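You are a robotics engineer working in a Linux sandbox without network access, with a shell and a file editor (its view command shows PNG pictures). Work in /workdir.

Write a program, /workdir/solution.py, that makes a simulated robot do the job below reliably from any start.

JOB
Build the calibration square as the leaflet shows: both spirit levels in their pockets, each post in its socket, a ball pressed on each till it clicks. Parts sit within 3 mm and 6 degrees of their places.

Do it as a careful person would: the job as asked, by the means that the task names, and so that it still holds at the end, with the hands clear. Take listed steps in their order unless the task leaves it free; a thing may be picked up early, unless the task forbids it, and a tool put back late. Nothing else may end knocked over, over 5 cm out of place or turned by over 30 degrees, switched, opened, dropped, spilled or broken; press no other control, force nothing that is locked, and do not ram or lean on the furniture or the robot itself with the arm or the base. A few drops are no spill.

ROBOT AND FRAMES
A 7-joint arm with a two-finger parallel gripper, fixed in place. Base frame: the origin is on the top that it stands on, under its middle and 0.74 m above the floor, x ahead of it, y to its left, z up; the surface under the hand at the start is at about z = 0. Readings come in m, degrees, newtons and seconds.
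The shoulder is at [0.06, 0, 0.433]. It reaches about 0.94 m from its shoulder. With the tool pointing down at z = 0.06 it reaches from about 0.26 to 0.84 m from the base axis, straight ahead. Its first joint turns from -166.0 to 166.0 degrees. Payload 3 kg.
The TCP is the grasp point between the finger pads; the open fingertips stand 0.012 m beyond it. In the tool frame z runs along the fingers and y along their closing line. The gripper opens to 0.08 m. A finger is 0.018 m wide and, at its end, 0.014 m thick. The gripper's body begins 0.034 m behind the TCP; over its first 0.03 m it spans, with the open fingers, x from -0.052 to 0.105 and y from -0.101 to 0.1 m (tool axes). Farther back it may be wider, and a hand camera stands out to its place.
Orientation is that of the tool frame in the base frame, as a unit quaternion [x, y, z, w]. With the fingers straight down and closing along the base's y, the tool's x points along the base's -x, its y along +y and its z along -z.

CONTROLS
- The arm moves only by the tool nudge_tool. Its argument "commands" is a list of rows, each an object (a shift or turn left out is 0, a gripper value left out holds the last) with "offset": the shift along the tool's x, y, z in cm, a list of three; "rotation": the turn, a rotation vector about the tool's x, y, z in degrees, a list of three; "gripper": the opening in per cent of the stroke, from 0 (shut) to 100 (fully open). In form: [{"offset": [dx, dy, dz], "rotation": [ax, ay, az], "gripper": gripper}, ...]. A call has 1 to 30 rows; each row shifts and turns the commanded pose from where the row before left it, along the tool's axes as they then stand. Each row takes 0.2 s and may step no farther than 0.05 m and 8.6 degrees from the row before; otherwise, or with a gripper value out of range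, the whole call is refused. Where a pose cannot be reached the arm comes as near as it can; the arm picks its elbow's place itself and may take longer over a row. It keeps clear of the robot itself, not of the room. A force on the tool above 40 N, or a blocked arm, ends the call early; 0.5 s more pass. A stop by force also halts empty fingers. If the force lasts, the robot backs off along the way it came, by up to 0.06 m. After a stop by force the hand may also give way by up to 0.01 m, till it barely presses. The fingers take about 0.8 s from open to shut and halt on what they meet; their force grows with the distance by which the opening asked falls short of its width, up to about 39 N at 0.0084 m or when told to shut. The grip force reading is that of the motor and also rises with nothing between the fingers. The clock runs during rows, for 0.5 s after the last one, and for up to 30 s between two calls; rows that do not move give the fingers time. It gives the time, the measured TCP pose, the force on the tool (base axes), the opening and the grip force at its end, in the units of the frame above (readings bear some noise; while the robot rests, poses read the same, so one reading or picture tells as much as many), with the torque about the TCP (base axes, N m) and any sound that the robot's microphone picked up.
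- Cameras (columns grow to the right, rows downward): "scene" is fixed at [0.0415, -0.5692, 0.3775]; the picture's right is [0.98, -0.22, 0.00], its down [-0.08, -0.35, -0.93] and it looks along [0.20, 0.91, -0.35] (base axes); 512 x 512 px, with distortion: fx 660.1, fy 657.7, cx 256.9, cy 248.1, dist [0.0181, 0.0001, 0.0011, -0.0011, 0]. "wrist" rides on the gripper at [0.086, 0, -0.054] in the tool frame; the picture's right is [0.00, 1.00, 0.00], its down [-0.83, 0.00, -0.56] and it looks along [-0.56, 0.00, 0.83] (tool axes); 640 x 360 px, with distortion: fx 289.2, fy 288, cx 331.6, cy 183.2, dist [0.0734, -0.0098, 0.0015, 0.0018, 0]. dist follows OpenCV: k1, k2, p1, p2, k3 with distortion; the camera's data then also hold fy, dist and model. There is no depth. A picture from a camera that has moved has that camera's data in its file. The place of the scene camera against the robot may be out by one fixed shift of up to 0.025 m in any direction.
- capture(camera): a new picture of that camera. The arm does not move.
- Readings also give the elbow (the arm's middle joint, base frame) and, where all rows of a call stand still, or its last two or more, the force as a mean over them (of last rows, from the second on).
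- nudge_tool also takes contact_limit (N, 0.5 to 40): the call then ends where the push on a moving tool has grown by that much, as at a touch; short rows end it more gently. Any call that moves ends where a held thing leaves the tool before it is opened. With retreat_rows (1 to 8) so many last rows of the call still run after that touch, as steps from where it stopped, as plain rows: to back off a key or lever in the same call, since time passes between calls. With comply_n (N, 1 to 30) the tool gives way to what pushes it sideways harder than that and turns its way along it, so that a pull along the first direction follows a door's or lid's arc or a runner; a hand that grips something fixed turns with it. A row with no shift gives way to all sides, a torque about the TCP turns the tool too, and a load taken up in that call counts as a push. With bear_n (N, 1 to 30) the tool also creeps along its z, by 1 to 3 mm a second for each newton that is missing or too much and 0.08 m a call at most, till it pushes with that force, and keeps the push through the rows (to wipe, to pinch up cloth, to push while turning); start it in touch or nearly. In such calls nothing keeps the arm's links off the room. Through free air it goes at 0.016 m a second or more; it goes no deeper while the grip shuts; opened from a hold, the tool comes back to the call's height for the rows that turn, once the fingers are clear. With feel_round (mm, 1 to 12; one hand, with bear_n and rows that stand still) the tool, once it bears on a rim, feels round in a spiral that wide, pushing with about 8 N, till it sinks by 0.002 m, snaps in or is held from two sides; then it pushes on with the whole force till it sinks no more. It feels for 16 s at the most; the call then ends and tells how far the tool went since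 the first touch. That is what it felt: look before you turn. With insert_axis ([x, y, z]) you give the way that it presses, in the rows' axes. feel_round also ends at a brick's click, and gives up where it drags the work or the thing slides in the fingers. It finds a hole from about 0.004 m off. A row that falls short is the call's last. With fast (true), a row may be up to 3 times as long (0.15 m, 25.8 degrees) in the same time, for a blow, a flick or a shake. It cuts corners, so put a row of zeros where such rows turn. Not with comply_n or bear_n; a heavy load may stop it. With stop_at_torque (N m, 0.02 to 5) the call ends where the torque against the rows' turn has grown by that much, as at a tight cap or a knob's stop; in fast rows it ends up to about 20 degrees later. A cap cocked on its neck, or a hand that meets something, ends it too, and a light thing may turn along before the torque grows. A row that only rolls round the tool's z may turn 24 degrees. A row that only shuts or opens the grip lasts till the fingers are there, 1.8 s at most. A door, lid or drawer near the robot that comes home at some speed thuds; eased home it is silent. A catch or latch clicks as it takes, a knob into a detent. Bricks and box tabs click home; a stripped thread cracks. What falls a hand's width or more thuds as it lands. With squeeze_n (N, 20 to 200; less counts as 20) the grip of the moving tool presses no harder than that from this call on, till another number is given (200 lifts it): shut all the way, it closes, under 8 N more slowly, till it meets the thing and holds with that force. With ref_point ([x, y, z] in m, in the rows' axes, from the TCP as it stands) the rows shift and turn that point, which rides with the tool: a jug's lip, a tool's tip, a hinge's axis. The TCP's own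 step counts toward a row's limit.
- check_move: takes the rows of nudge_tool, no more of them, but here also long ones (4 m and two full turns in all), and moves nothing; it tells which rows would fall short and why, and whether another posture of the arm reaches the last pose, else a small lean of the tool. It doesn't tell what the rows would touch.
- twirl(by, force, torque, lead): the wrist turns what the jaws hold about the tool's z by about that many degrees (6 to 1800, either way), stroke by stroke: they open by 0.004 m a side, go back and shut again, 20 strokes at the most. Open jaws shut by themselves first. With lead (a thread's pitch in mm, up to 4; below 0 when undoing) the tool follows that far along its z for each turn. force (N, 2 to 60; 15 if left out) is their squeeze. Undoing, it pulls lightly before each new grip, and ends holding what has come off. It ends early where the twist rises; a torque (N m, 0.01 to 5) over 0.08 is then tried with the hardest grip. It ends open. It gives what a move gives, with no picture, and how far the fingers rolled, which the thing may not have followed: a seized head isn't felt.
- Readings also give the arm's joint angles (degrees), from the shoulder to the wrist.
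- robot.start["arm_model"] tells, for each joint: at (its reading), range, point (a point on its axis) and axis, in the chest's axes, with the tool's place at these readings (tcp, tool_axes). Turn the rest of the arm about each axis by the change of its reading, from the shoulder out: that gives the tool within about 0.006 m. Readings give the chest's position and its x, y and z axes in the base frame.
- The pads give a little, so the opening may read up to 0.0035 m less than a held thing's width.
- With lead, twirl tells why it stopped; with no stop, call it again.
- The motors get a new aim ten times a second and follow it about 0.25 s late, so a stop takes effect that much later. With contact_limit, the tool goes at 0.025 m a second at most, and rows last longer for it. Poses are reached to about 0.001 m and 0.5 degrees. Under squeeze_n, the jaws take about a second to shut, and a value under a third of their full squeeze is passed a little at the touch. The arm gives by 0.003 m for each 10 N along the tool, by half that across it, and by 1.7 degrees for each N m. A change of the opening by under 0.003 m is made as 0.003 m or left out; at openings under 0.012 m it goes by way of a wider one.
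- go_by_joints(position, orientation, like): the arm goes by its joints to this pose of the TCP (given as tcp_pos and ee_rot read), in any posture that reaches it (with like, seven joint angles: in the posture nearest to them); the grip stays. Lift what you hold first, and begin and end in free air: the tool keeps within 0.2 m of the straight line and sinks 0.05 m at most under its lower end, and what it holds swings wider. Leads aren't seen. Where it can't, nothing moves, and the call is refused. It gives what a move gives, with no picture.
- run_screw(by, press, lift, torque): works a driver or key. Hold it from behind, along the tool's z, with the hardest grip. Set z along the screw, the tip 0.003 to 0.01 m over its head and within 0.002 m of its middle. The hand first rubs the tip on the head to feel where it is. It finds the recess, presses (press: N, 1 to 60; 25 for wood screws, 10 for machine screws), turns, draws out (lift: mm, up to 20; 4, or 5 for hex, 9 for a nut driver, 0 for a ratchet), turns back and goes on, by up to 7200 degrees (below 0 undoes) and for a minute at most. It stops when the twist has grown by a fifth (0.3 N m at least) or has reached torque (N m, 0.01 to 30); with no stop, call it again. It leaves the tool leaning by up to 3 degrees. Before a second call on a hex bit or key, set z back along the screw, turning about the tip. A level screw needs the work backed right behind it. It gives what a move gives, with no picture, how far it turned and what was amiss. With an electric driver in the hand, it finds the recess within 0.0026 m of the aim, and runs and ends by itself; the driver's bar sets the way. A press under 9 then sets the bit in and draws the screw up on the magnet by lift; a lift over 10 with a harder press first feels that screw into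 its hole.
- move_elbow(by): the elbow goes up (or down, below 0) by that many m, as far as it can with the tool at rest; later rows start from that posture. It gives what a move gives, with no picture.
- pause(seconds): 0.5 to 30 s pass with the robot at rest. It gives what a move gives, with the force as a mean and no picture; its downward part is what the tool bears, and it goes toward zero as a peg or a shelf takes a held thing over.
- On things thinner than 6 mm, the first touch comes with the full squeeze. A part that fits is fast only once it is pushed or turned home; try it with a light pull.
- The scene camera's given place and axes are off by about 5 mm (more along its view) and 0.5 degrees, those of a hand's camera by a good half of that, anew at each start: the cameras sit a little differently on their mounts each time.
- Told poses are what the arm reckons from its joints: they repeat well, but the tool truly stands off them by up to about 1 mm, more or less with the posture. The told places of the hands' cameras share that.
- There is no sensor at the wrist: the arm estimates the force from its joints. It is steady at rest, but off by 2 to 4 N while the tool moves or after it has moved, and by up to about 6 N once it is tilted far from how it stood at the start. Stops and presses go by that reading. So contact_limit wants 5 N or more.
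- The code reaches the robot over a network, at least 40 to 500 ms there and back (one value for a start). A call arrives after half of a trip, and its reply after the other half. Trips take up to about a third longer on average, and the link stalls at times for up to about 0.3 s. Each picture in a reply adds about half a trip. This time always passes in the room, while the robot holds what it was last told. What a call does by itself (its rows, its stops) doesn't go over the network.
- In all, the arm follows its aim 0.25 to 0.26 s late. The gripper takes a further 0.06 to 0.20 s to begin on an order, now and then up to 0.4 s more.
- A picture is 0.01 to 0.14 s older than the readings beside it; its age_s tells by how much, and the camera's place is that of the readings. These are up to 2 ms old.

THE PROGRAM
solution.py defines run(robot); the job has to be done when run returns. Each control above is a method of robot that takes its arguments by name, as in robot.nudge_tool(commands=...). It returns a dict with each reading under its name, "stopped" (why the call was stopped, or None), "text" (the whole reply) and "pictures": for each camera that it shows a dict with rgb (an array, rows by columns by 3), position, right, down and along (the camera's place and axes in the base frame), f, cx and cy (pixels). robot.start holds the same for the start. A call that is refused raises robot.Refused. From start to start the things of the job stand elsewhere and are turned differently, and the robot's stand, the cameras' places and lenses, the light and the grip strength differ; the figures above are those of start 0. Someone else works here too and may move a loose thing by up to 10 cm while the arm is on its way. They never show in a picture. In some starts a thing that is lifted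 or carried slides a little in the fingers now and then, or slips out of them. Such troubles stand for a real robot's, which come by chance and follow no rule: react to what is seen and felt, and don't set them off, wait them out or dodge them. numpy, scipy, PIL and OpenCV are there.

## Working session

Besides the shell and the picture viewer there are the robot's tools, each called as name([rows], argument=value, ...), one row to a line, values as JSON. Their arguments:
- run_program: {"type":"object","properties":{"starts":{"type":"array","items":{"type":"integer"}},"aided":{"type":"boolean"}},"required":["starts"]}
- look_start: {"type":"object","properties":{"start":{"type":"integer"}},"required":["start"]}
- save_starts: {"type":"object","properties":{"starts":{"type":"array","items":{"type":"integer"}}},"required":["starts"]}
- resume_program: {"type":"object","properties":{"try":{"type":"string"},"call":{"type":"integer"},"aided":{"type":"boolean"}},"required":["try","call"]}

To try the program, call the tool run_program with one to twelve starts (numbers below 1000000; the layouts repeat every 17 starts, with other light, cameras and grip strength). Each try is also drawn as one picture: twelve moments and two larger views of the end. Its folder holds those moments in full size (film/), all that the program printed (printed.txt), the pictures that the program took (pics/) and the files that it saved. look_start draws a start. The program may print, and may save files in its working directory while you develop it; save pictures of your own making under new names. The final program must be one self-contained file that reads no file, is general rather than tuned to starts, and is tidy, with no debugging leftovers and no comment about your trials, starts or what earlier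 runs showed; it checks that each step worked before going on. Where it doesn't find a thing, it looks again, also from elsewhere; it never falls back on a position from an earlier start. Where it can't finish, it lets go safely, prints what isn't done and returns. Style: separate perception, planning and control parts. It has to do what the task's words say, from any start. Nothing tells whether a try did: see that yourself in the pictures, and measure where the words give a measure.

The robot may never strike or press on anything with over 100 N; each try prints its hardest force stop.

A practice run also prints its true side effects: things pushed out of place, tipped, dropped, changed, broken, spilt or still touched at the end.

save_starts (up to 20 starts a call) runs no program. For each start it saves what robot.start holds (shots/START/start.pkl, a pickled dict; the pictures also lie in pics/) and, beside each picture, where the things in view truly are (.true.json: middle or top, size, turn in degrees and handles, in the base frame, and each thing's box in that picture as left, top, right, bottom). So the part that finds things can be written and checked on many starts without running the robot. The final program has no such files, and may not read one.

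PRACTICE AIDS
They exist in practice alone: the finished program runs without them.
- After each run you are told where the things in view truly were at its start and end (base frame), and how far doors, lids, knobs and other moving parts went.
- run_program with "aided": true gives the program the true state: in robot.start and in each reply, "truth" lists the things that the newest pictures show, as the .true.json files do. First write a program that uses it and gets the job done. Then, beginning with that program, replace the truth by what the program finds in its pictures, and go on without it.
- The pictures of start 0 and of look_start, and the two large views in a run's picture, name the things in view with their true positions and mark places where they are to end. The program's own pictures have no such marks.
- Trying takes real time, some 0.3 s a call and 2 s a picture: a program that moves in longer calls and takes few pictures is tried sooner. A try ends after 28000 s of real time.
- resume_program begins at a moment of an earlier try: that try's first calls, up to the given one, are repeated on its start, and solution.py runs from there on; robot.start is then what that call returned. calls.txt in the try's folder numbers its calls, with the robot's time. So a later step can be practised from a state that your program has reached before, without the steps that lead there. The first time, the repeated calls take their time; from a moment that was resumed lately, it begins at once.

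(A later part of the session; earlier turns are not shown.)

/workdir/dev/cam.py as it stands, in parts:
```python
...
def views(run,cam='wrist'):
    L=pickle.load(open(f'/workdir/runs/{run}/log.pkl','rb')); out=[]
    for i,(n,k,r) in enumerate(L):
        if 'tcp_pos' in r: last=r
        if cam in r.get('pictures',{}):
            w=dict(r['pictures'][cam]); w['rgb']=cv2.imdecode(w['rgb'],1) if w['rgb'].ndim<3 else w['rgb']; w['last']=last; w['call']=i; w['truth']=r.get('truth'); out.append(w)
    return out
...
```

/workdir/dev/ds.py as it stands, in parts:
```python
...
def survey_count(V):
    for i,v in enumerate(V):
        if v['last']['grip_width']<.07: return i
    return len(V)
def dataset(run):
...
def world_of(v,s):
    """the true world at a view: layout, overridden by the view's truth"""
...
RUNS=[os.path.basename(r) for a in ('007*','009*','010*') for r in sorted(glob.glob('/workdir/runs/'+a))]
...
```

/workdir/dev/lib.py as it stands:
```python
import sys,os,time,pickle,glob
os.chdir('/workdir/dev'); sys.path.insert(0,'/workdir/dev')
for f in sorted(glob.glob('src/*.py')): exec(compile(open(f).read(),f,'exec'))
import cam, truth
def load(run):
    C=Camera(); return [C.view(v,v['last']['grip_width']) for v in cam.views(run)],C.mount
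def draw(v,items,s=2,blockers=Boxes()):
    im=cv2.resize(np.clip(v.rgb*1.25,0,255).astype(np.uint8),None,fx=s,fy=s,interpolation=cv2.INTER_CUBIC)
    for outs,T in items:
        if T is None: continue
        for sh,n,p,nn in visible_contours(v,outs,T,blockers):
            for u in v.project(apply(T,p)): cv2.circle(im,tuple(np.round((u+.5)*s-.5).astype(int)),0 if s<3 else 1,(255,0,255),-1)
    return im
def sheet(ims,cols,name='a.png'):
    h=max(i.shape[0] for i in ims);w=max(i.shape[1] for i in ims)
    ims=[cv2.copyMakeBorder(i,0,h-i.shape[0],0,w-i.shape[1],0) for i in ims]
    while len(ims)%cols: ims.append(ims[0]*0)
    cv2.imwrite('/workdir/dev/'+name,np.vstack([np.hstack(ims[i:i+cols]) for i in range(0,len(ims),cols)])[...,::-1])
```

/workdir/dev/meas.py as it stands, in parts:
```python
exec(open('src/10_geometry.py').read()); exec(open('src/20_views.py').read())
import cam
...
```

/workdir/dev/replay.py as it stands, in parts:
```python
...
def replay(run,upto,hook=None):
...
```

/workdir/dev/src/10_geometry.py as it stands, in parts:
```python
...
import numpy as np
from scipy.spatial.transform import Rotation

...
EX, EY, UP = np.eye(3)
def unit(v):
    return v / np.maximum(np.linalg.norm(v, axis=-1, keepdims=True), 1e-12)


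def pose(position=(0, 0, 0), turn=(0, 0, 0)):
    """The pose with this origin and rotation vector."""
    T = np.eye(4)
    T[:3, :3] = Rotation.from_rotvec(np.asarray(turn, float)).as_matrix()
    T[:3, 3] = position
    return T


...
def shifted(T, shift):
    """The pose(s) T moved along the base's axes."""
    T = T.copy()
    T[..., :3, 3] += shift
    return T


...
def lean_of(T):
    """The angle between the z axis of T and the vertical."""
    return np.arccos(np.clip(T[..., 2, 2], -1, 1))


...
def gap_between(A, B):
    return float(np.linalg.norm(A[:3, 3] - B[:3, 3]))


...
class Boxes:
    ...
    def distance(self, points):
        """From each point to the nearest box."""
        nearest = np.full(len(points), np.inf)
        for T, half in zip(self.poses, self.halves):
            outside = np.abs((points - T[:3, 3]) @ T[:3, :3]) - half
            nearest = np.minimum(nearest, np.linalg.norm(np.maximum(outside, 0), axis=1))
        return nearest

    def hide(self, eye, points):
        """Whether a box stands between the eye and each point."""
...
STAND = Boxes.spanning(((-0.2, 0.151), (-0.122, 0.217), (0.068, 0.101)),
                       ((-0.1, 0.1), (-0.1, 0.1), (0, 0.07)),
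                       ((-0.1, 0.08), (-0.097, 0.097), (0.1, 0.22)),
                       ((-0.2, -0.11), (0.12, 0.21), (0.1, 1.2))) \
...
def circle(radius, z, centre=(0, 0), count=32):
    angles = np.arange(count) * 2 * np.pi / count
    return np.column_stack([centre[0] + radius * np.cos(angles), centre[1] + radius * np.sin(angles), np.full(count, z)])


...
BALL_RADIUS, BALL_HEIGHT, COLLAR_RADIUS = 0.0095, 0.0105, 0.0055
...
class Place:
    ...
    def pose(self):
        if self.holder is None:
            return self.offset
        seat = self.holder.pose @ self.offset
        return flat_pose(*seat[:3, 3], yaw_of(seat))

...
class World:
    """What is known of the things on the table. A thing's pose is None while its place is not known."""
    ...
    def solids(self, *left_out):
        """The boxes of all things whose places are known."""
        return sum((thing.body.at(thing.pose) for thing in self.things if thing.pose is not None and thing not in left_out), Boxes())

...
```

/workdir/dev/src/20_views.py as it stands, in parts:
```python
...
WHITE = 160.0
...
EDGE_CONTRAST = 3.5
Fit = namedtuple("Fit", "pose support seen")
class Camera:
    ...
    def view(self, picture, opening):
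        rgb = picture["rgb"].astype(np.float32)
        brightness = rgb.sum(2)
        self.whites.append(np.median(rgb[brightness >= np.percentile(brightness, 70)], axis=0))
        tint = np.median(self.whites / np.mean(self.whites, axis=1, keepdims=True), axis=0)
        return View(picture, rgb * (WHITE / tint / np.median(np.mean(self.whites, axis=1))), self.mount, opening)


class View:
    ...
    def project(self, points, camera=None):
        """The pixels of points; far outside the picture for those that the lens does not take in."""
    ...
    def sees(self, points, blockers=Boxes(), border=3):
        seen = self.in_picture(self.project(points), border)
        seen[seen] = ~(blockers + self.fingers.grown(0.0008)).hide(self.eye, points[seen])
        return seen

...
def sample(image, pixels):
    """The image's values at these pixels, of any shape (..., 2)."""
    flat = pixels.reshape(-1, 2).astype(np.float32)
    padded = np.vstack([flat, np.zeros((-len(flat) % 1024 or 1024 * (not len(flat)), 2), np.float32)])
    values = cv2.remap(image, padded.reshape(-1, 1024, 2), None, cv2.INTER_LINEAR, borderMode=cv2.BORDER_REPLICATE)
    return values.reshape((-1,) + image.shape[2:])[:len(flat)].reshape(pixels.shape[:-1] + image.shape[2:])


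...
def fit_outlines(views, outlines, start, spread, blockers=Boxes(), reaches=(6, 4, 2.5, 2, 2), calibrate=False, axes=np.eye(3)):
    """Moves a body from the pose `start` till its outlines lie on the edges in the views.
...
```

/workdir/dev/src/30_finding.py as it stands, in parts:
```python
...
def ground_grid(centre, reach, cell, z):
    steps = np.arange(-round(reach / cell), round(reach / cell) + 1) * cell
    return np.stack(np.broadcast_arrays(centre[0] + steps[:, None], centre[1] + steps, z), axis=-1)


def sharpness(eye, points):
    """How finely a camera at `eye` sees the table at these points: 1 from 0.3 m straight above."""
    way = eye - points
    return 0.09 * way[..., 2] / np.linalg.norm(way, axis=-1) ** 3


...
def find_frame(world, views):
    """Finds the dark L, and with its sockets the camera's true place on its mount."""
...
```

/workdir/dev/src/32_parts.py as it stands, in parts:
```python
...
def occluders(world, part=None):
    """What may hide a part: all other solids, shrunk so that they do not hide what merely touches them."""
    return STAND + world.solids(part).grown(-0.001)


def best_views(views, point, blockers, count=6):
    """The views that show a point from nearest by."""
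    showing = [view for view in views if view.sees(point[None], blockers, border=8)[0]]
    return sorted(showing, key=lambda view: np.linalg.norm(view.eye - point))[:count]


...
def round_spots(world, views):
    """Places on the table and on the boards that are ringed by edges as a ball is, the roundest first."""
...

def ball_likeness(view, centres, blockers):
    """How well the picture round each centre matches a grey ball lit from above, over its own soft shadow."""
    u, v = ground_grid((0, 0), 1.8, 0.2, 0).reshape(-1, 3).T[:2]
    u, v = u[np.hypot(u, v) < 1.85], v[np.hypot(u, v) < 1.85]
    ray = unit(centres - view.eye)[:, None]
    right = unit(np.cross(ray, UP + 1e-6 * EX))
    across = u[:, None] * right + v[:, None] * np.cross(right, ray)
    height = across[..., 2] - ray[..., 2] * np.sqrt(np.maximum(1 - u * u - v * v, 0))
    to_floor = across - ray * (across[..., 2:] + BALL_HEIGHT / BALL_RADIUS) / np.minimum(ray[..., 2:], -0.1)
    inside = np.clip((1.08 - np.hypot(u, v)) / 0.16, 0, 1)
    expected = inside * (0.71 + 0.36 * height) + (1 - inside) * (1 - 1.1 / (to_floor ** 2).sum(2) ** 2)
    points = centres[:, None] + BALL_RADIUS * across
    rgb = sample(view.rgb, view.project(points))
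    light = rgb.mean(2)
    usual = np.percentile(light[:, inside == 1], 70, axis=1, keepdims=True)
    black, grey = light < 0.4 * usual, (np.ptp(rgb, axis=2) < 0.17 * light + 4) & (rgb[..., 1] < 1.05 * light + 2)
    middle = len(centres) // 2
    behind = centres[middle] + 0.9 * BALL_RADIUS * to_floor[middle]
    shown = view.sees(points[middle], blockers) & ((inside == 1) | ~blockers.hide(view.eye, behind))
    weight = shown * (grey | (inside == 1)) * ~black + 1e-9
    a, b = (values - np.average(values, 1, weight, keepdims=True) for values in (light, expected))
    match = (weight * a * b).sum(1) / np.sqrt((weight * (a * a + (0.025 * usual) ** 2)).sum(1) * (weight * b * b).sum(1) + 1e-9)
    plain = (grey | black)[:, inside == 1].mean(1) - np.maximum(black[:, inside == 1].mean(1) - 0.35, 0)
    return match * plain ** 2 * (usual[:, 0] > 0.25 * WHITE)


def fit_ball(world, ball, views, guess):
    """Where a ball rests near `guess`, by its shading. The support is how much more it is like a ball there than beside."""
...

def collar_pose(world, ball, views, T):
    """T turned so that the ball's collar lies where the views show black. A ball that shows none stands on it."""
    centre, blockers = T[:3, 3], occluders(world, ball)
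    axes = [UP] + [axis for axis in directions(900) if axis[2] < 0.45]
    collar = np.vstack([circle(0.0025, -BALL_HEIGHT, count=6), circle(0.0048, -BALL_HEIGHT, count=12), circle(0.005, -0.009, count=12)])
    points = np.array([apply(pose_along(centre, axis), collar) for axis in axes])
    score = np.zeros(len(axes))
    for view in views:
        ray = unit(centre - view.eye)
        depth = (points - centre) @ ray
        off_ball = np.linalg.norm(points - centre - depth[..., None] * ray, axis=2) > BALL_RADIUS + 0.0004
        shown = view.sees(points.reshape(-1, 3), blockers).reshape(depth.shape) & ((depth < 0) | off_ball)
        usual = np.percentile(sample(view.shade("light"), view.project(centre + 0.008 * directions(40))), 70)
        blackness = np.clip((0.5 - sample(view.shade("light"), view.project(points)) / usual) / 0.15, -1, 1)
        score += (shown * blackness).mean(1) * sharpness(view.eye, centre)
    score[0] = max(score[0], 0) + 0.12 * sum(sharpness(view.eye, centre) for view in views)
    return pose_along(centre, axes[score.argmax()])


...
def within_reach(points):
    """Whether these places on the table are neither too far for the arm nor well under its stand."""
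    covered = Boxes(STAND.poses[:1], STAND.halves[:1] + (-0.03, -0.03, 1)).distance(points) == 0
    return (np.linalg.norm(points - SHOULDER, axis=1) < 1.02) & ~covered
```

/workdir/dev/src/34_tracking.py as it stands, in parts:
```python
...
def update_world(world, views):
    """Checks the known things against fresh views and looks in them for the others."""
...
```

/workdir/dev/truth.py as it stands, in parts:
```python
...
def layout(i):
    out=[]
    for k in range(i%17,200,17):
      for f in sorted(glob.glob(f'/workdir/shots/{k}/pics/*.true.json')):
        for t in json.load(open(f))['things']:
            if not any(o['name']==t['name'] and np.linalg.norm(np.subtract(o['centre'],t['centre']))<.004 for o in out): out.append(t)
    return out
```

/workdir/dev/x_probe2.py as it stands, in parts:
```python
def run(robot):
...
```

View /workdir/dev/a.png

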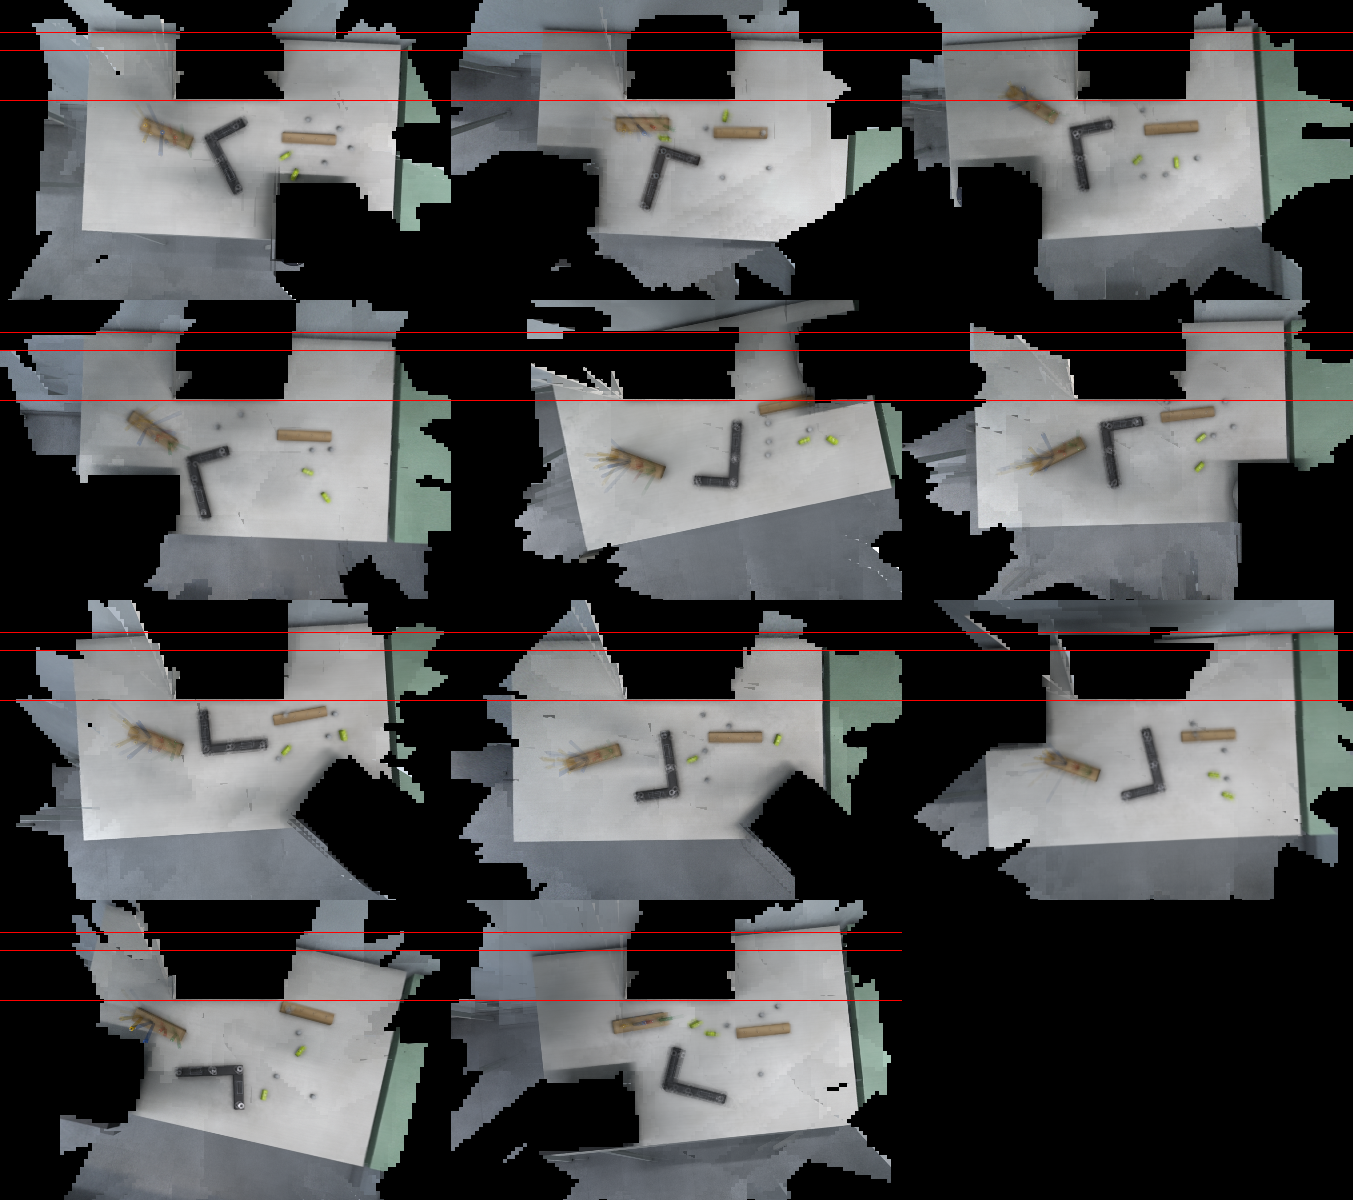

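```bash
cd /workdir/dev; cat > b1.py <<'E'
from ds import *
def scores(W,b,views,c):
    f=fit_ball(W,b,views,pose(c)); bl=occluders(W,b)
    per=[fit_outlines([v],b.outlines[:1],f.pose,[.0012,.0012,0,0,0,0],bl,(2.5,2)) for v in views]
    return f.pose[:3,3],f.support,[round(p.support,2) for p in per],[round(float(np.linalg.norm(v.eye-c)),2) for v in views]
def job(run):
    s=int(run.split('start')[1]); V=dataset(run); n=survey_count(cam.views(run)); V=V[:n]; out=[]
    W=world_of(V[0],s) if 0 else World(); update_world(W,V)
    tb=[np.array(t['centre']) for t in truth.layout(s) if 'marker' in t['name']]
    for b in W.balls: b.pose=None
    for k in (5,8,11):
      for spot in round_spots(W,V[:k]):
        sh=best_views(V[:k],spot,occluders(W),4)
        if len(sh)>=2 and within_reach(spot[None])[0]:
            c,sup,per,d=scores(W,W.balls[0],sh,spot); e=min(np.linalg.norm(c-t) for t in tb)
            if e<.004 or (e>.015 and sup>.2): out.append((run,k,e<.004,c.round(3),round(sup,2),per,d))
    return out
if __name__=='__main__':
    from multiprocessing import Pool
    R=sum(Pool(2).map(job,RUNS[4:]),[]); pickle.dump(R,open('/tmp/b1.pkl','wb'))
    for tf in (True,False):
        r=[x for x in R if x[2]==tf]; print(tf,len(r))
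        r.sort(key=lambda x:(x[4]+np.mean(x[5]))*(1 if tf else -1))
        for x in r[:14]: print('  ',*x)
E
OMP_NUM_THREADS=1 python b1.py
```

```text
True 163
   009_start20 5 True [ 0.324 -0.267  0.01 ] 0.5 [0.68, 0.5, 0.61] [0.35, 0.48, 0.48]
   009_start20 5 True [ 0.324 -0.267  0.01 ] 0.52 [0.71, 0.75, 0.56, 0.39] [0.34, 0.45, 0.48, 0.48]
   009_start20 11 True [ 0.324 -0.267  0.01 ] 0.52 [0.71, 0.75, 0.56, 0.39] [0.34, 0.45, 0.48, 0.48]
   009_start19 5 True [0.553 0.378 0.01 ] 0.57 [0.38, 0.71, 0.57, 0.56] [0.41, 0.45, 0.46, 0.47]
   009_start19 5 True [0.541 0.114 0.01 ] 0.62 [0.39, 0.58, 0.6, 0.56] [0.44, 0.47, 0.49, 0.51]
   009_start20 8 True [ 0.324 -0.267  0.01 ] 0.52 [0.68, 0.5, 0.61, 0.76] [0.35, 0.48, 0.48, 0.52]
   009_start20 11 True [ 0.324 -0.267  0.01 ] 0.53 [0.68, 0.5, 0.61, 0.76] [0.35, 0.48, 0.48, 0.51]
   009_start25 8 True [ 0.824 -0.16   0.01 ] 0.58 [0.55, 0.67, 0.62, 0.53] [0.5, 0.55, 0.65, 0.65]
   009_start25 11 True [ 0.824 -0.16   0.01 ] 0.58 [0.55, 0.67, 0.62, 0.53] [0.5, 0.55, 0.65, 0.65]
   009_start19 5 True [0.629 0.115 0.01 ] 0.63 [0.55, 0.7, 0.64, 0.31] [0.47, 0.5, 0.5, 0.54]
   009_start22 11 True [ 0.363 -0.375  0.01 ] 0.44 [0.8, 0.62, 0.82, 0.85] [0.37, 0.43, 0.46, 0.46]
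   009_start19 8 True [0.54  0.116 0.01 ] 0.64 [0.69, 0.48, 0.54, 0.65] [0.3, 0.44, 0.47, 0.49]
   009_start19 8 True [0.553 0.378 0.01 ] 0.58 [0.52, 0.75, 0.71, 0.62] [0.41, 0.44, 0.45, 0.46]
   009_start19 11 True [0.553 0.378 0.01 ] 0.58 [0.52, 0.75, 0.71, 0.62] [0.41, 0.44, 0.45, 0.46]
False 55
   009_start23 5 False [ 0.391 -0.108  0.01 ] 0.56 [0.0, 1.0] [0.67, 0.67]
   009_start22 5 False [ 0.881 -0.119  0.03 ] 0.38 [0.4, 0.47] [0.66, 0.68]
   009_start18 5 False [-0.242  0.348  0.01 ] 0.4 [0.72, 0.0] [0.65, 0.67]
   009_start18 8 False [-0.242  0.348  0.01 ] 0.4 [0.72, 0.0] [0.65, 0.67]
   009_start18 11 False [-0.242  0.348  0.01 ] 0.4 [0.72, 0.0] [0.65, 0.67]
   009_start24 5 False [0.779 0.518 0.01 ] 0.3 [0.58, 0.27, 0.36] [0.67, 0.68, 0.7]
   009_start20 5 False [-0.099 -0.104  0.01 ] 0.42 [0.36, 0.2] [0.68, 0.72]
   009_start20 8 False [-0.099 -0.104  0.01 ] 0.42 [0.36, 0.2] [0.68, 0.72]
   009_start18 5 False [0.803 0.312 0.01 ] 0.26 [0.45, 0.42] [0.8, 0.82]
   009_start17 5 False [0.363 0.682 0.01 ] 0.41 [0.29, 0.1, 0.42] [0.55, 0.6, 0.6]
   010_start12 8 False [-0.311  0.302  0.01 ] 0.36 [0.63, 0.0] [0.66, 0.69]
   010_start12 11 False [-0.311  0.302  0.01 ] 0.36 [0.63, 0.0] [0.66, 0.69]
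   010_start12 5 False [-0.208  0.696  0.01 ] 0.4 [0.44, 0.0] [0.68, 0.7]
   010_start12 8 False [-0.208  0.696  0.01 ] 0.4 [0.44, 0.0] [0.68, 0.7]
```

```bash
cd /workdir/dev; cat > b2.py <<'E'
from ds import *
def job(run):
    s=int(run.split('start')[1]); V=dataset(run); out=[]; rng=np.random.default_rng(0)
    for v in V:
        W=world_of(v,s)
        for b in W.balls:
            if b.pose is None or b.pose[2,3]>.024 or (v.width<.02 and gap_between(b.pose,v.tool)<.02): continue
            c=b.pose[:3,3]; d=np.linalg.norm(v.eye-c); bl=occluders(W,b)
            if d>.3 or not v.sees(c[None],bl,8)[0]: continue
            a=rng.uniform(0,7); 
            for tf,q in ((True,c),(False,c+.035*np.array([np.cos(a),np.sin(a),0]))):
                if not v.sees(q[None],bl,8)[0] or (not tf and W.solids().distance(q[None])[0]<.01): continue
                f=fit_ball(W,b,[v],pose(q)); p=fit_outlines([v],b.outlines[:1],f.pose,[.0012,.0012,0,0,0,0],bl,(4,2.5,2))
                out.append((run,v.call,tf,round(d,2),round(f.support,2),round(p.support,2),round(p.seen,2),((f.pose[:3,3]-q)*1e3)[:2].round(1),((p.pose[:3,3]-q)*1e3)[:2].round(1)))
    return out
if __name__=='__main__':
    from multiprocessing import Pool
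    R=sum(Pool(2).map(job,RUNS[-2:]),[])
    for tf in (True,False):
        r=[x for x in R if x[2]==tf]; print(tf,len(r))
        r.sort(key=lambda x:(x[4]+x[5])*(1 if tf else -1))
        for x in r[:16]: print('  ',*x)
    for lo,hi in ((0,.12),(.12,.16),(.16,.22),(.22,.3)):
        r=[x for x in R if x[2] and lo<=x[3]<hi]; print(lo,len(r),np.percentile([x[4] for x in r],[0,10,50]),np.percentile([x[5] for x in r],[0,10,50]),np.sqrt(np.mean([x[7]**2 for x in r])),np.sqrt(np.mean([x[8]**2 for x in r])))
E
OMP_NUM_THREADS=1 python b2.py
```

```text
True 97
   010_start12 345 True 0.09 0.33 0.0 0.66 [-10.  10.] [-9.9 10.1]
   010_start12 367 True 0.07 0.37 0.02 0.36 [-2.   8.5] [-2.   8.5]
   010_start12 347 True 0.07 0.41 0.02 0.77 [-6. -2.] [-6.1 -1.9]
   010_start12 415 True 0.14 0.43 0.02 1.0 [10.  -2.5] [ 9.9 -2.7]
   010_start12 257 True 0.11 0.13 0.43 1.0 [ 3. -1.] [ 3.2 -0.5]
   010_start12 787 True 0.18 0.29 0.28 0.37 [-6. -5.] [-6.5 -4.6]
   010_start11 282 True 0.1 0.36 0.33 1.0 [-1. -3.] [-0.2 -3.1]
   010_start12 236 True 0.26 0.38 0.31 1.0 [ 2.5 -8. ] [ 2.6 -8.3]
   010_start12 393 True 0.11 0.33 0.45 1.0 [ 1.5 -6.5] [ 1.  -6.4]
   010_start12 889 True 0.11 0.34 0.44 1.0 [-5.5 -6. ] [-5.3 -5.3]
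   010_start12 785 True 0.21 0.16 0.67 0.31 [-7.5 -4. ] [-7.9 -4.4]
   010_start11 500 True 0.17 0.41 0.53 0.78 [ 0.  -5.5] [-0.1 -5.4]
   010_start12 255 True 0.14 0.22 0.8 1.0 [3.5 0.5] [3.5 1.2]
   010_start12 239 True 0.14 0.08 0.97 1.0 [-4. -5.] [-3.2 -4.7]
   010_start11 523 True 0.09 0.46 0.64 1.0 [ 0. -1.] [-0.4 -1. ]
   010_start11 839 True 0.08 0.23 0.87 1.0 [ 0.5 -1. ] [ 0.9 -0.9]
False 73
   010_start11 497 False 0.24 0.41 0.26 1.0 [5.5 5.5] [4.4 5.8]
   010_start11 816 False 0.19 0.33 0.33 1.0 [-10.  10.] [-9.4  9.3]
   010_start11 521 False 0.12 0.41 0.2 1.0 [-0.5  5. ] [-0.3  4.8]
   010_start11 304 False 0.12 0.33 0.12 0.83 [ 3. 10.] [3.  9.7]
   010_start11 169 False 0.15 0.33 0.1 1.0 [-3.5  2. ] [-3.3  2.2]
   010_start11 342 False 0.2 0.23 0.2 1.0 [-6.   3.5] [-5.3  3.4]
   010_start11 837 False 0.12 0.28 0.14 1.0 [-10.   -9.5] [-9.8 -9.7]
   010_start11 617 False 0.3 0.37 0.04 1.0 [ 6.  -9.5] [ 5.9 -9.4]
   010_start11 280 False 0.13 0.31 0.08 1.0 [2.5 6. ] [2.  6.7]
   010_start11 866 False 0.23 0.34 0.05 1.0 [-10.  -6.] [-9.9 -5.7]
   010_start11 748 False 0.28 0.11 0.27 1.0 [ 8.5 -9.5] [ 8.1 -9.8]
   010_start11 507 False 0.24 0.32 0.05 1.0 [-4. -7.] [-4. -7.]
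   010_start11 254 False 0.12 0.36 0.0 1.0 [-2.5 -1. ] [-2.4 -1.1]
   010_start11 301 False 0.19 0.27 0.09 1.0 [1. 8.] [0.8 7.7]
   010_start11 61 False 0.25 0.32 0.03 1.0 [10.  1.] [10.1  0.9]
   010_start11 176 False 0.21 0.3 0.05 1.0 [ -4. -10.] [ -3.8 -10.1]
0 14 [0.13  0.248 0.335] [0.    0.02  0.545] 4.288689443508021 4.305312333119896
0.12 14 [0.08  0.247 0.45 ] [0.02  0.809 0.915] 3.342101562960476 3.056900858245628
0.16 30 [0.16  0.348 0.48 ] [0.28  0.659 0.875] 3.7198790302911733 3.642961249679533
0.22 33 [0.38  0.424 0.63 ] [0.31  0.672 0.88 ] 2.8109633849474367 2.5747021010382753
```

```bash
cd /workdir/dev; python - <<'E'
import re
s=open('src/32_parts.py').read()
a=s.index('def ball_likeness'); b=s.index('def collar_pose')
new='''def across_sight(view, centres):
    """For each centre: the ray to it, and two unit vectors across that ray."""
    ray = unit(centres - view.eye)[:, None]
    right = unit(np.cross(ray, UP + 1e-6 * EX))
    return ray, right, np.cross(right, ray)


def ball_shading(view, centres, blockers):
    """How well the picture round each centre matches a grey ball lit from above, over its own soft shadow."""
    u, v = ground_grid((0, 0), 1.8, 0.2, 0).reshape(-1, 3).T[:2]
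    u, v = u[np.hypot(u, v) < 1.85], v[np.hypot(u, v) < 1.85]
    ray, right, above = across_sight(view, centres)
    across = u[:, None] * right + v[:, None] * above
    height = across[..., 2] - ray[..., 2] * np.sqrt(np.maximum(1 - u * u - v * v, 0))
    to_floor = across - ray * (across[..., 2:] + BALL_HEIGHT / BALL_RADIUS) / np.minimum(ray[..., 2:], -0.1)
    inside = np.clip((1.08 - np.hypot(u, v)) / 0.16, 0, 1)
    expected = inside * (0.71 + 0.36 * height) + (1 - inside) * (1 - 1.1 / (to_floor ** 2).sum(2) ** 2)
    points = centres[:, None] + BALL_RADIUS * across
    rgb = sample(view.rgb, view.project(points))
    light = rgb.mean(2)
    usual = np.percentile(light[:, inside == 1], 70, axis=1, keepdims=True)
    black, grey = light < 0.4 * usual, (np.ptp(rgb, axis=2) < 0.17 * light + 4) & (rgb[..., 1] < 1.05 * light + 2)
    middle = len(centres) // 2
    behind = centres[middle] + 0.9 * BALL_RADIUS * to_floor[middle]
    shown = view.sees(points[middle], blockers) & ((inside == 1) | ~blockers.hide(view.eye, behind))
    weight = shown * (grey | (inside == 1)) * ~black + 1e-9
    a, b = (values - np.average(values, 1, weight, keepdims=True) for values in (light, expected))
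    match = (weight * a * b).sum(1) / np.sqrt((weight * (a * a + (0.025 * usual) ** 2)).sum(1) * (weight * b * b).sum(1) + 1e-9)
    plain = (grey | black)[:, inside == 1].mean(1) - np.maximum(black[:, inside == 1].mean(1) - 0.35, 0)
    return match * plain ** 2 * (usual[:, 0] > 0.25 * WHITE)


def ball_rim(view, centres, blockers):
    """For each centre, how much of a ball's outline round it lies on a sharp edge."""
    _, right, above = across_sight(view, centres)
    ring = circle(BALL_RADIUS, 0, count=64)
    points = centres[:, None] + ring[:, :1] * right + ring[:, 1:2] * above
    pixels = view.project(points)
    outward = unit(pixels - pixels.mean(1, keepdims=True))
    step = sum(weight * sample(view.rgb, pixels + offset * outward) for offset, weight in ((-3, -0.5), (-1, 1.5), (1, -1.5), (3, 0.5)))
    contrast = np.sqrt((step.reshape(len(centres), -1, 4, 3).mean(2) ** 2).mean(2))
    shown = view.sees(points[len(centres) // 2], blockers).reshape(-1, 4).all(1)
    return np.clip(contrast / EDGE_CONTRAST - 0.4, 0, 1) @ shown / max(shown.sum(), len(shown) / 2)


def fit_ball(world, ball, views, guess):
    """Where a ball rests near `guess`, by its shading and its rim. The support is how much more it is like a ball there than beside."""
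    blockers, centre = occluders(world, ball), guess[:3, 3]

    def mean(measure, centres):
        scores = [measure(view, centres.reshape(-1, 3), blockers) for view in views]
        return np.average(scores, 0, [sharpness(view.eye, centre) for view in views]).reshape(centres.shape[:-1])

    centres = ground_grid(centre, 0.008, 0.0005, centre[2])
    shading = zoom(mean(ball_shading, centres[::4, ::4]), len(centres) / len(centres[::4]), order=1)
    centre = centres.reshape(-1, 3)[(shading + mean(ball_rim, centres)).argmax()]
    around = np.insert(circle(0.011, centre[2], centre[:2], 16), 8, centre, axis=0)
    likeness = (mean(ball_shading, around) + mean(ball_rim, around)) / 2
    return Fit(shifted(guess, centre - guess[:3, 3]), likeness[8] - max(0.0, np.delete(likeness, 8).max()) / 2, 1.0)


'''
s=s[:a]+new+s[b:]
open('src/32_parts.py','w').write(s)
s=open('src/10_geometry.py').read()
s=s.replace("from scipy.spatial","from scipy.ndimage import zoom\nfrom scipy.spatial")
open('src/10_geometry.py','w').write(s)
E
sed -i 's/r.sort(key=lambda x:(x\[4\]+x\[5\])/r.sort(key=lambda x:(x[4])/; s/r\[:16\]/r[:9]/' b2.py; sed -i 's/x\[4\]+np.mean(x\[5\])/x[4]/; s/r\[:14\]/r[:9]/' b1.py; time OMP_NUM_THREADS=1 python b2.py; time OMP_NUM_THREADS=1 python b1.py
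```

```text
True 97
   010_start12 345 True 0.09 0.09 0.83 0.33 [3.  5.5] [3.6 5.6]
   010_start12 787 True 0.18 0.25 0.55 0.32 [-8.  -5.5] [-7.8 -5.8]
   010_start12 347 True 0.07 0.35 1.0 0.31 [3.5 5. ] [3.4 5.2]
   010_start12 785 True 0.21 0.35 0.62 0.28 [-7.5 -5. ] [-7.9 -5.5]
   010_start12 236 True 0.26 0.42 0.49 1.0 [-2.  -7.5] [-2.1 -5.6]
   010_start11 500 True 0.17 0.44 0.78 1.0 [ 0. -3.] [ 0.2 -1.2]
   010_start12 257 True 0.11 0.45 0.86 1.0 [3. 0.] [3.1 0.8]
   010_start11 839 True 0.08 0.46 0.87 1.0 [ 0.5 -1.5] [ 0.9 -0.9]
   010_start11 282 True 0.1 0.47 0.62 1.0 [ 1. -1.] [ 1.2 -1. ]
False 73
   010_start11 497 False 0.24 0.34 0.32 1.0 [4. 6.] [4.1 5.8]
   010_start11 617 False 0.3 0.32 0.18 1.0 [ 6. -7.] [ 5.7 -5.9]
   010_start11 521 False 0.12 0.3 0.23 1.0 [0.  6.5] [-0.5  6.2]
   010_start11 507 False 0.24 0.25 0.08 1.0 [-3.  -4.5] [-2.6 -4.7]
   010_start11 169 False 0.15 0.23 0.07 0.69 [4.  4.5] [5.  5.2]
   010_start11 301 False 0.19 0.23 0.05 1.0 [-5.5 -5.5] [-5.6 -5.4]
   010_start11 61 False 0.25 0.22 0.05 1.0 [-4.5 -7.5] [-4.2 -7.6]
   010_start11 254 False 0.12 0.22 0.03 1.0 [0. 3.] [0. 3.]
   010_start11 342 False 0.2 0.21 0.24 1.0 [-5. -1.] [-4.8 -0.6]
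0 14 [0.09 0.38 0.5 ] [0.62  0.732 0.865] 3.044315545875155 3.0964841814086967
0.12 14 [0.54  0.56  0.645] [0.83  0.845 0.935] 3.001487726349813 2.782021361733741
0.16 30 [0.25  0.494 0.68 ] [0.55  0.756 0.88 ] 3.6170890690351176 3.670445022972918
0.22 33 [0.42 0.64 0.73] [0.49  0.712 0.89 ] 2.5584085962673253 2.440131640760888
True 162
   009_start18 5 True [0.766 0.307 0.022] 0.33 [0.77, 0.77] [0.76, 0.78]
   009_start22 11 True [ 0.363 -0.376  0.01 ] 0.45 [0.9, 0.71, 0.82, 0.9] [0.37, 0.43, 0.46, 0.46]
   009_start25 5 True [ 0.83  -0.275  0.01 ] 0.47 [0.83, 0.82, 0.77] [0.71, 0.71, 0.75]
   009_start18 5 True [0.618 0.132 0.01 ] 0.48 [0.83, 1.0] [0.7, 0.73]
   009_start18 5 True [0.54  0.324 0.01 ] 0.48 [0.96, 0.87, 0.93, 0.86] [0.56, 0.57, 0.58, 0.61]
   009_start19 5 True [0.755 0.176 0.01 ] 0.5 [0.76, 0.83, 0.8] [0.53, 0.56, 0.58]
   009_start21 5 True [0.283 0.277 0.01 ] 0.5 [0.88, 0.94] [0.62, 0.63]
   009_start22 5 True [ 0.363 -0.374  0.01 ] 0.5 [0.73, 0.68, 0.9, 0.88] [0.37, 0.46, 0.46, 0.48]
   009_start22 8 True [ 0.363 -0.374  0.01 ] 0.5 [0.73, 0.68, 0.9, 0.88] [0.37, 0.46, 0.46, 0.48]
False 200
   009_start18 5 False [0.793 0.303 0.01 ] 0.55 [0.0, 0.0] [0.8, 0.82]
   009_start22 5 False [ 0.883 -0.124  0.03 ] 0.42 [0.53, 0.29] [0.66, 0.68]
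   009_start20 5 False [-0.103 -0.104  0.01 ] 0.4 [0.13, 0.09] [0.68, 0.72]
   009_start20 8 False [-0.103 -0.104  0.01 ] 0.4 [0.13, 0.09] [0.68, 0.72]
   009_start18 5 False [0.398 0.192 0.01 ] 0.37 [0.23, 0.36, 0.58] [0.54, 0.57, 0.58]
   009_start21 5 False [0.786 0.296 0.03 ] 0.37 [0.15, 0.11] [0.6, 0.64]
   009_start24 5 False [0.778 0.52  0.01 ] 0.37 [0.36, 0.14, 0.33] [0.67, 0.68, 0.7]
   010_start11 8 False [0.022 0.301 0.01 ] 0.36 [0.56, 0.23] [0.66, 0.7]
   010_start12 5 False [-0.205  0.694  0.01 ] 0.36 [0.56, 0.0] [0.68, 0.7]
real	0m15.630s
user	0m25.499s
sys	0m3.307s

real	2m48.730s
user	5m11.309s
sys	0m10.948s
```

```bash
cd /workdir/dev; cat > r1.py <<'E'
from replay import *
import sys
def hook(G,R):
    f=G['update_world']
    def g(w,v):
        f(w,v); print(R.i,len(v),(v[0].mount*1e3).round(1),(w.frame.pose[:3,3]*1e3).round(1),np.degrees(G['yaw_of'](w.frame.pose)).round(2))
    G['update_world']=g
G,J,V,L=replay(sys.argv[1],310,hook)
E
OMP_NUM_THREADS=1 python r1.py 010_start12 > /tmp/o1 & OMP_NUM_THREADS=1 python r1.py 010_start11 >/tmp/o2; wait; cat /tmp/o1 /tmp/o2
```

```text
10 5 [ 2.2  3.  -3.   0.   4.9 -1.5] [ 2.620e+02  1.242e+02 -1.000e-01] -19.72
17 8 [ 2.   1.2 -2.4 -3.3  3.4  1.4] [ 2.605e+02  1.242e+02 -1.000e-01] -19.97
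25 11 [ 1.7  1.7 -2.5 -2.2  3.8  1.4] [ 2.606e+02  1.242e+02 -1.000e-01] -19.97
34 14 [ 1.8  2.  -2.5 -1.3  3.8  1.6] [ 2.605e+02  1.243e+02 -1.000e-01] -20.0
44 17 [ 1.7  1.8 -2.4 -1.6  4.   1.8] [ 2.605e+02  1.243e+02 -1.000e-01] -20.01
55 20 [ 1.7  1.8 -2.4 -1.6  4.   1.8] [ 2.605e+02  1.243e+02 -1.000e-01] -20.01
65 23 [ 1.1  1.8 -2.6 -1.6  5.1  1.7] [ 2.605e+02  1.243e+02 -1.000e-01] -20.0
At the red post: the red post did not go in.
136 4 [ 2.1  2.  -2.5 -2.8  3.3  5.5] [260.2 124.5  -0. ] -20.21
At the yellow post: the hand met something on its way down.
163 4 [ 2.1  2.  -2.5 -2.8  3.3  5.5] [260.1 124.5  -0.7] -20.19
At the ball on the red post: the ball is not where it seemed to be.
248 4 [ 2.1  2.  -2.5 -2.8  3.3  5.5] [ 2.600e+02  1.249e+02 -2.000e-01] -20.21
At the ball on the red post: the ball did not go in.
277 4 [ 2.1  2.  -2.5 -2.8  3.3  5.5] [ 2.604e+02  1.250e+02 -2.000e-01] -20.18
285 7 [ 1.9  2.5 -3.1 -0.6  3.9  2.9] [260.4 124.4  -0. ] -20.04
306 4 [ 1.9  2.5 -3.1 -0.6  3.9  2.9] [260.4 124.4  -0. ] -20.04
10 5 [-0.3  1.5  3.2 -1.9  3.1  7.4] [ 4.833e+02  1.526e+02 -1.000e-01] -165.31
17 8 [-0.1  1.1  3.5 -2.4  1.1 11.6] [ 4.838e+02  1.526e+02 -2.000e-01] -165.61
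25 11 [-0.   0.8  3.3 -3.2  1.2 11.5] [ 4.838e+02  1.526e+02 -2.000e-01] -165.6
At the ball on the red post: the fingers did not shut on the ball.
182 4 [-0.   0.8  3.3 -3.2  1.2 11.5] [4.840e+02 1.528e+02 1.000e-01] -165.55
188 7 [-0.4  0.2  2.8 -4.6  2.4 10. ] [483.7 152.5   0. ] -165.49
At the blue post: the blue post did not go in.
237 4 [-0.4  0.2  2.8 -4.6  2.4 10. ] [ 4.829e+02  1.532e+02 -1.000e-01] -165.82
```

```bash
cd /workdir/dev; cat > c1.py <<'E'
from ds import *
def job(run):
    raw=cam.views(run); n=survey_count(raw); o=[]
    for first in (0,1):
        V,m=load(run); V=V[first:n]; W=World()
        for k in (5,8,11):
            if W.frame.pose is None: find_frame(W,V[:k]); f=None
            if W.frame.pose is None: o.append('%s %d %d none'%(run,first,k)); continue
            f=fit_outlines(V[:k],W.frame.outlines,W.frame.pose,[0.004,0.004,0.0003,0,0,0.03],STAND,(5,3,2),calibrate=True); W.frame.pose=f.pose
            o.append('%s %d %2d sup %.2f %s %s'%(run,first,k,f.support,(m*1e3).round(1),(f.pose[:3,3]*1e3).round(1)))
    return '\n'.join(o[::3]+o[2::3])
from multiprocessing import Pool
for o in Pool(2).imap(job,RUNS[4:]): print(o)
E
OMP_NUM_THREADS=1 python c1.py
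```

```text
009_start17 0  5 sup 0.91 [ 4.1  1.9  0.6  5.3 -2.1 -3.3] [275.3 434.2  -0.1]
009_start17 1  5 sup 0.94 [ 4.   2.2  0.7  6.  -3.5  1. ] [275.1 433.4  -0. ]
009_start17 0 11 sup 0.91 [ 3.5  2.1  0.4  5.5 -2.3  1.4] [275.2 433.4  -0.2]
009_start17 1 11 sup 0.93 [ 3.3  2.   0.2  5.3 -2.1  1.4] [275.3 433.4  -0. ]
009_start18 0  5 sup 0.88 [ 1.   1.5  1.7  1.6 -0.5 -6.7] [373.7 229.4  -0. ]
009_start18 1  5 sup 0.88 [ 0.5  0.7  0.7 -1.   0.6 -6.3] [374.3 228.5   0. ]
009_start18 0 11 sup 0.88 [-0.4  0.1  0.  -2.5  2.1 -6.6] [374.4 228.3  -0.1]
009_start18 1 11 sup 0.90 [-0.2 -0.9 -0.2 -4.   1.8 -5.1] [374.4 228.1  -0. ]
009_start19 0  5 sup 0.96 [-1.3  0.8 -3.1 -2.4  0.3 -0.1] [276.9 313.4  -0.1]
009_start19 1  5 sup 0.93 [-0.6  0.4 -3.2 -3.1 -1.8  1.4] [276.9 313.9  -0.1]
009_start19 0 11 sup 0.86 [-1.5  0.7 -3.1 -2.5  0.3  1. ] [276.8 313.6  -0.2]
009_start19 1 11 sup 0.86 [-1.6  0.7 -3.2 -2.5  0.3  1. ] [276.8 313.6  -0.2]
009_start20 0  5 sup 0.93 [-0.4  0.9 -5.4  2.8  0.1 -1. ] [ 188.5 -169.8   -0.3]
009_start20 1  5 sup 0.93 [ 0.2 -0.6 -5.6 -0.6  0.1 -3.9] [ 188.1 -170.3    0. ]
009_start20 0 11 sup 0.87 [ 0.1  0.3 -5.5  1.6  0.2 -4. ] [ 187.8 -169.9   -0.5]
009_start20 1 11 sup 0.86 [ 0.3 -0.8 -6.1 -1.2  0.2 -4.6] [ 187.8 -170.1   -0. ]
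009_start21 0  5 sup 0.85 [ 2.   0.5 -2.8 -1.6 -2.5 -2.2] [457.1 408.1  -0.1]
009_start21 1  5 sup 0.87 [ 2.1  0.9 -3.  -1.2 -2.  -3.4] [456.1 408.3  -0.1]
009_start21 0 11 sup 0.95 [-1.2  0.8 -3.7 -1.   2.8 -5. ] [455.4 408.8  -0.1]
009_start21 1 11 sup 0.93 [-0.9  0.4 -4.  -1.6  2.4 -4.7] [455.3 408.9  -0.2]
009_start22 0  5 sup 0.98 [-1.9  0.4 -5.7 -4.9 -4.7  0.9] [ 613.4 -280.3   -0. ]
009_start22 1  5 sup 0.96 [-2.4  0.1 -5.6 -5.6 -3.5  0.4] [ 613.3 -280.1   -0.1]
009_start22 0 11 sup 0.93 [-2.3  0.  -5.9 -6.  -3.5 -0.1] [ 613.4 -280.2   -0. ]
009_start22 1 11 sup 0.92 [-2.4  0.  -5.8 -6.  -3.4  0.1] [ 613.4 -280.1   -0.1]
009_start23 0  5 sup 0.90 [-1.2 -1.4  4.9 -7.5 -0.7 -0.8] [528.4 212.4  -0.1]
009_start23 1  5 sup 0.94 [-2.1 -1.8  4.3 -8.6  0.8 -0.1] [528.4 212.1   0.1]
009_start23 0 11 sup 0.92 [-1.5 -1.6  4.6 -7.4 -0.5 -0.3] [528.6 211.8  -0.7]
009_start23 1 11 sup 0.96 [ -1.6  -2.7   4.1 -10.1  -0.2  -0.2] [528.6 211.8  -0.3]
009_start24 0  5 sup 0.99 [ 0.2  0.4  0.6  1.1  8.2 -2.9] [404.1 281.2  -0.3]
009_start24 1  5 sup 0.97 [ 0.9 -0.9 -0.4 -2.3  5.1  1. ] [404.9 281.5   0. ]
009_start24 0 11 sup 0.94 [ 0.8 -1.8  0.1 -4.1  5.2  1.6] [404.8 281.4  -0.4]
009_start24 1 11 sup 0.94 [ 0.5 -1.7 -0.4 -4.1  5.8  1.8] [404.9 281.4   0.1]
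009_start25 0  5 sup 0.84 [ 0.7  0.1 -0.8 -2.4 -0.8  0.3] [ 561.2 -295.8   -0. ]
009_start25 1  5 sup 0.86 [ 0.5  0.5 -1.8 -2.2 -0.3 -0.5] [ 561.6 -296.5   -0. ]
009_start25 0 11 sup 0.93 [ 0.3  0.  -2.2 -3.1 -0.   0.3] [ 561.3 -296.8   -0.2]
009_start25 1 11 sup 0.94 [ 0.2  0.3 -2.4 -2.9  0.1 -0.2] [ 561.4 -296.7    0. ]
010_start11 0  5 sup 0.99 [ 0.   1.6  3.6 -1.8  3.1  5.1] [483.2 152.6  -0.1]
010_start11 1  5 sup 0.99 [-0.3  1.4  3.2 -2.   3.1  7.5] [483.3 152.6  -0.1]
010_start11 0 11 sup 0.99 [-0.1  1.2  3.7 -1.7  1.2 11.6] [483.8 152.6  -0.3]
010_start11 1 11 sup 0.98 [-0.1  0.6  3.5 -3.4  1.2 11.4] [483.8 152.6  -0.4]
010_start12 0  5 sup 0.82 [-0.4 -3.6 -5.8  2.7 -0.2 -2.1] [252.4 120.6  -0.1]
010_start12 1  5 sup 0.86 [ 2.2  3.1 -3.   0.2  4.8 -1.2] [262.  124.1  -0.2]
010_start12 0 11 sup 0.50 [ 0.1 -3.1 -5.5  5.3  0.6 -8. ] [253.5 121.4  -0.2]
010_start12 1 11 sup 0.90 [ 1.7  1.5 -2.3 -2.2  3.9  1.4] [260.6 124.2  -0.4]
```

```bash
cd /workdir/dev; sed -i 's/find_frame(W,V\[:k\])/find_frame(W,V[1:k+1])/; s/fit_outlines(V\[:k\]/fit_outlines(V[1:k+1]/' ds.py; rm ../runs/*/world.pkl; OMP_NUM_THREADS=1 python ds.py | tail -2; OMP_NUM_THREADS=1 python b2.py | grep -v False
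cat > b3.py <<'E'
# collar: normalised darkness at the true collar vs. the margin of the upright hypothesis
from ds import *
def job(run):
    s=int(run.split('start')[1]); V=dataset(run); out=[]
    for v in V:
        W=world_of(v,s)
        for b in W.balls:
            if b.pose is None or b.pose[2,3]>.024 or (v.width<.02 and gap_between(b.pose,v.tool)<.02): continue
            c=b.pose[:3,3]; d=np.linalg.norm(v.eye-c); bl=occluders(W,b)
            if d>.36 or not v.sees(c[None],bl,20)[0]: continue
            tilt=getattr(b,'tilt',np.degrees(lean_of(b.pose)))
            f=fit_ball(W,b,[v],pose(c)); T=collar_pose(W,b,[v],f.pose)
            if f.support<.4: continue
            bad=abs(np.degrees(lean_of(T))-tilt)>25
            if bad or tilt>30:
                u=v.project(c); r=int(2.2*290*BALL_RADIUS/d); im=cv2.resize(cv2.getRectSubPix(np.clip(v.rgb*1.25,0,255).astype(np.uint8),(2*r,2*r),tuple(map(float,u))),(128,128),interpolation=cv2.INTER_CUBIC)
                cv2.putText(im,'%s:%d %d/%d'%(run[9:],v.call,tilt,np.degrees(lean_of(T))),(1,10),0,.38,(255,255,0),1); out.append((bad,im))
            else: out.append((False,None))
    return out
if __name__=='__main__':
    from multiprocessing import Pool
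    R=sum(Pool(2).map(job,sys.argv[1:] or RUNS),[]); print(len(R),'bad',sum(b for b,i in R))
    sheet([i for b,i in R if i is not None],10)
E
OMP_NUM_THREADS=1 python b3.py
```

```text
010_start11 313 313 [-0.1  0.5  3.6 -3.5  1.3 11.4]
010_start12 326 326 [ 1.   1.9 -2.3 -1.2  5.3  1.8]
True 95
   010_start11 282 True 0.1 0.43 0.6 1.0 [ 1. -1.] [ 0.9 -1. ]
   010_start12 257 True 0.11 0.46 0.9 1.0 [-1.   0.5] [-1.   0.3]
   010_start11 500 True 0.17 0.47 0.76 1.0 [ 0. -3.] [ 0.2 -0.9]
   010_start11 850 True 0.08 0.52 0.85 1.0 [-1.  -0.5] [-0.3 -0.3]
   010_start12 239 True 0.13 0.52 0.94 1.0 [-1.  -0.5] [-1.  -0.2]
   010_start11 839 True 0.08 0.53 0.87 1.0 [ 0.5 -1. ] [ 0.5 -1.1]
   010_start11 306 True 0.1 0.55 0.94 1.0 [ 1. -2.] [ 1.1 -2.3]
   010_start11 837 True 0.12 0.57 0.89 1.0 [ 0.5 -1. ] [ 0.4 -1. ]
   010_start11 256 True 0.1 0.58 0.94 1.0 [ 1.5 -2. ] [ 1.8 -2.1]
0 11 [0.43 0.46 0.58] [0.6  0.69 0.87] 1.087114613009218 1.0468567671410882
0.12 14 [0.52  0.573 0.635] [0.74  0.823 0.935] 1.3363062095621219 1.2053452380364487
0.16 28 [0.47 0.64 0.69] [0.76  0.777 0.875] 1.3562026818605375 1.0448000492233636
0.22 34 [0.62  0.636 0.72 ] [0.53  0.718 0.9  ] 1.29051973114346 0.9184385726681484
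167 bad 62
```

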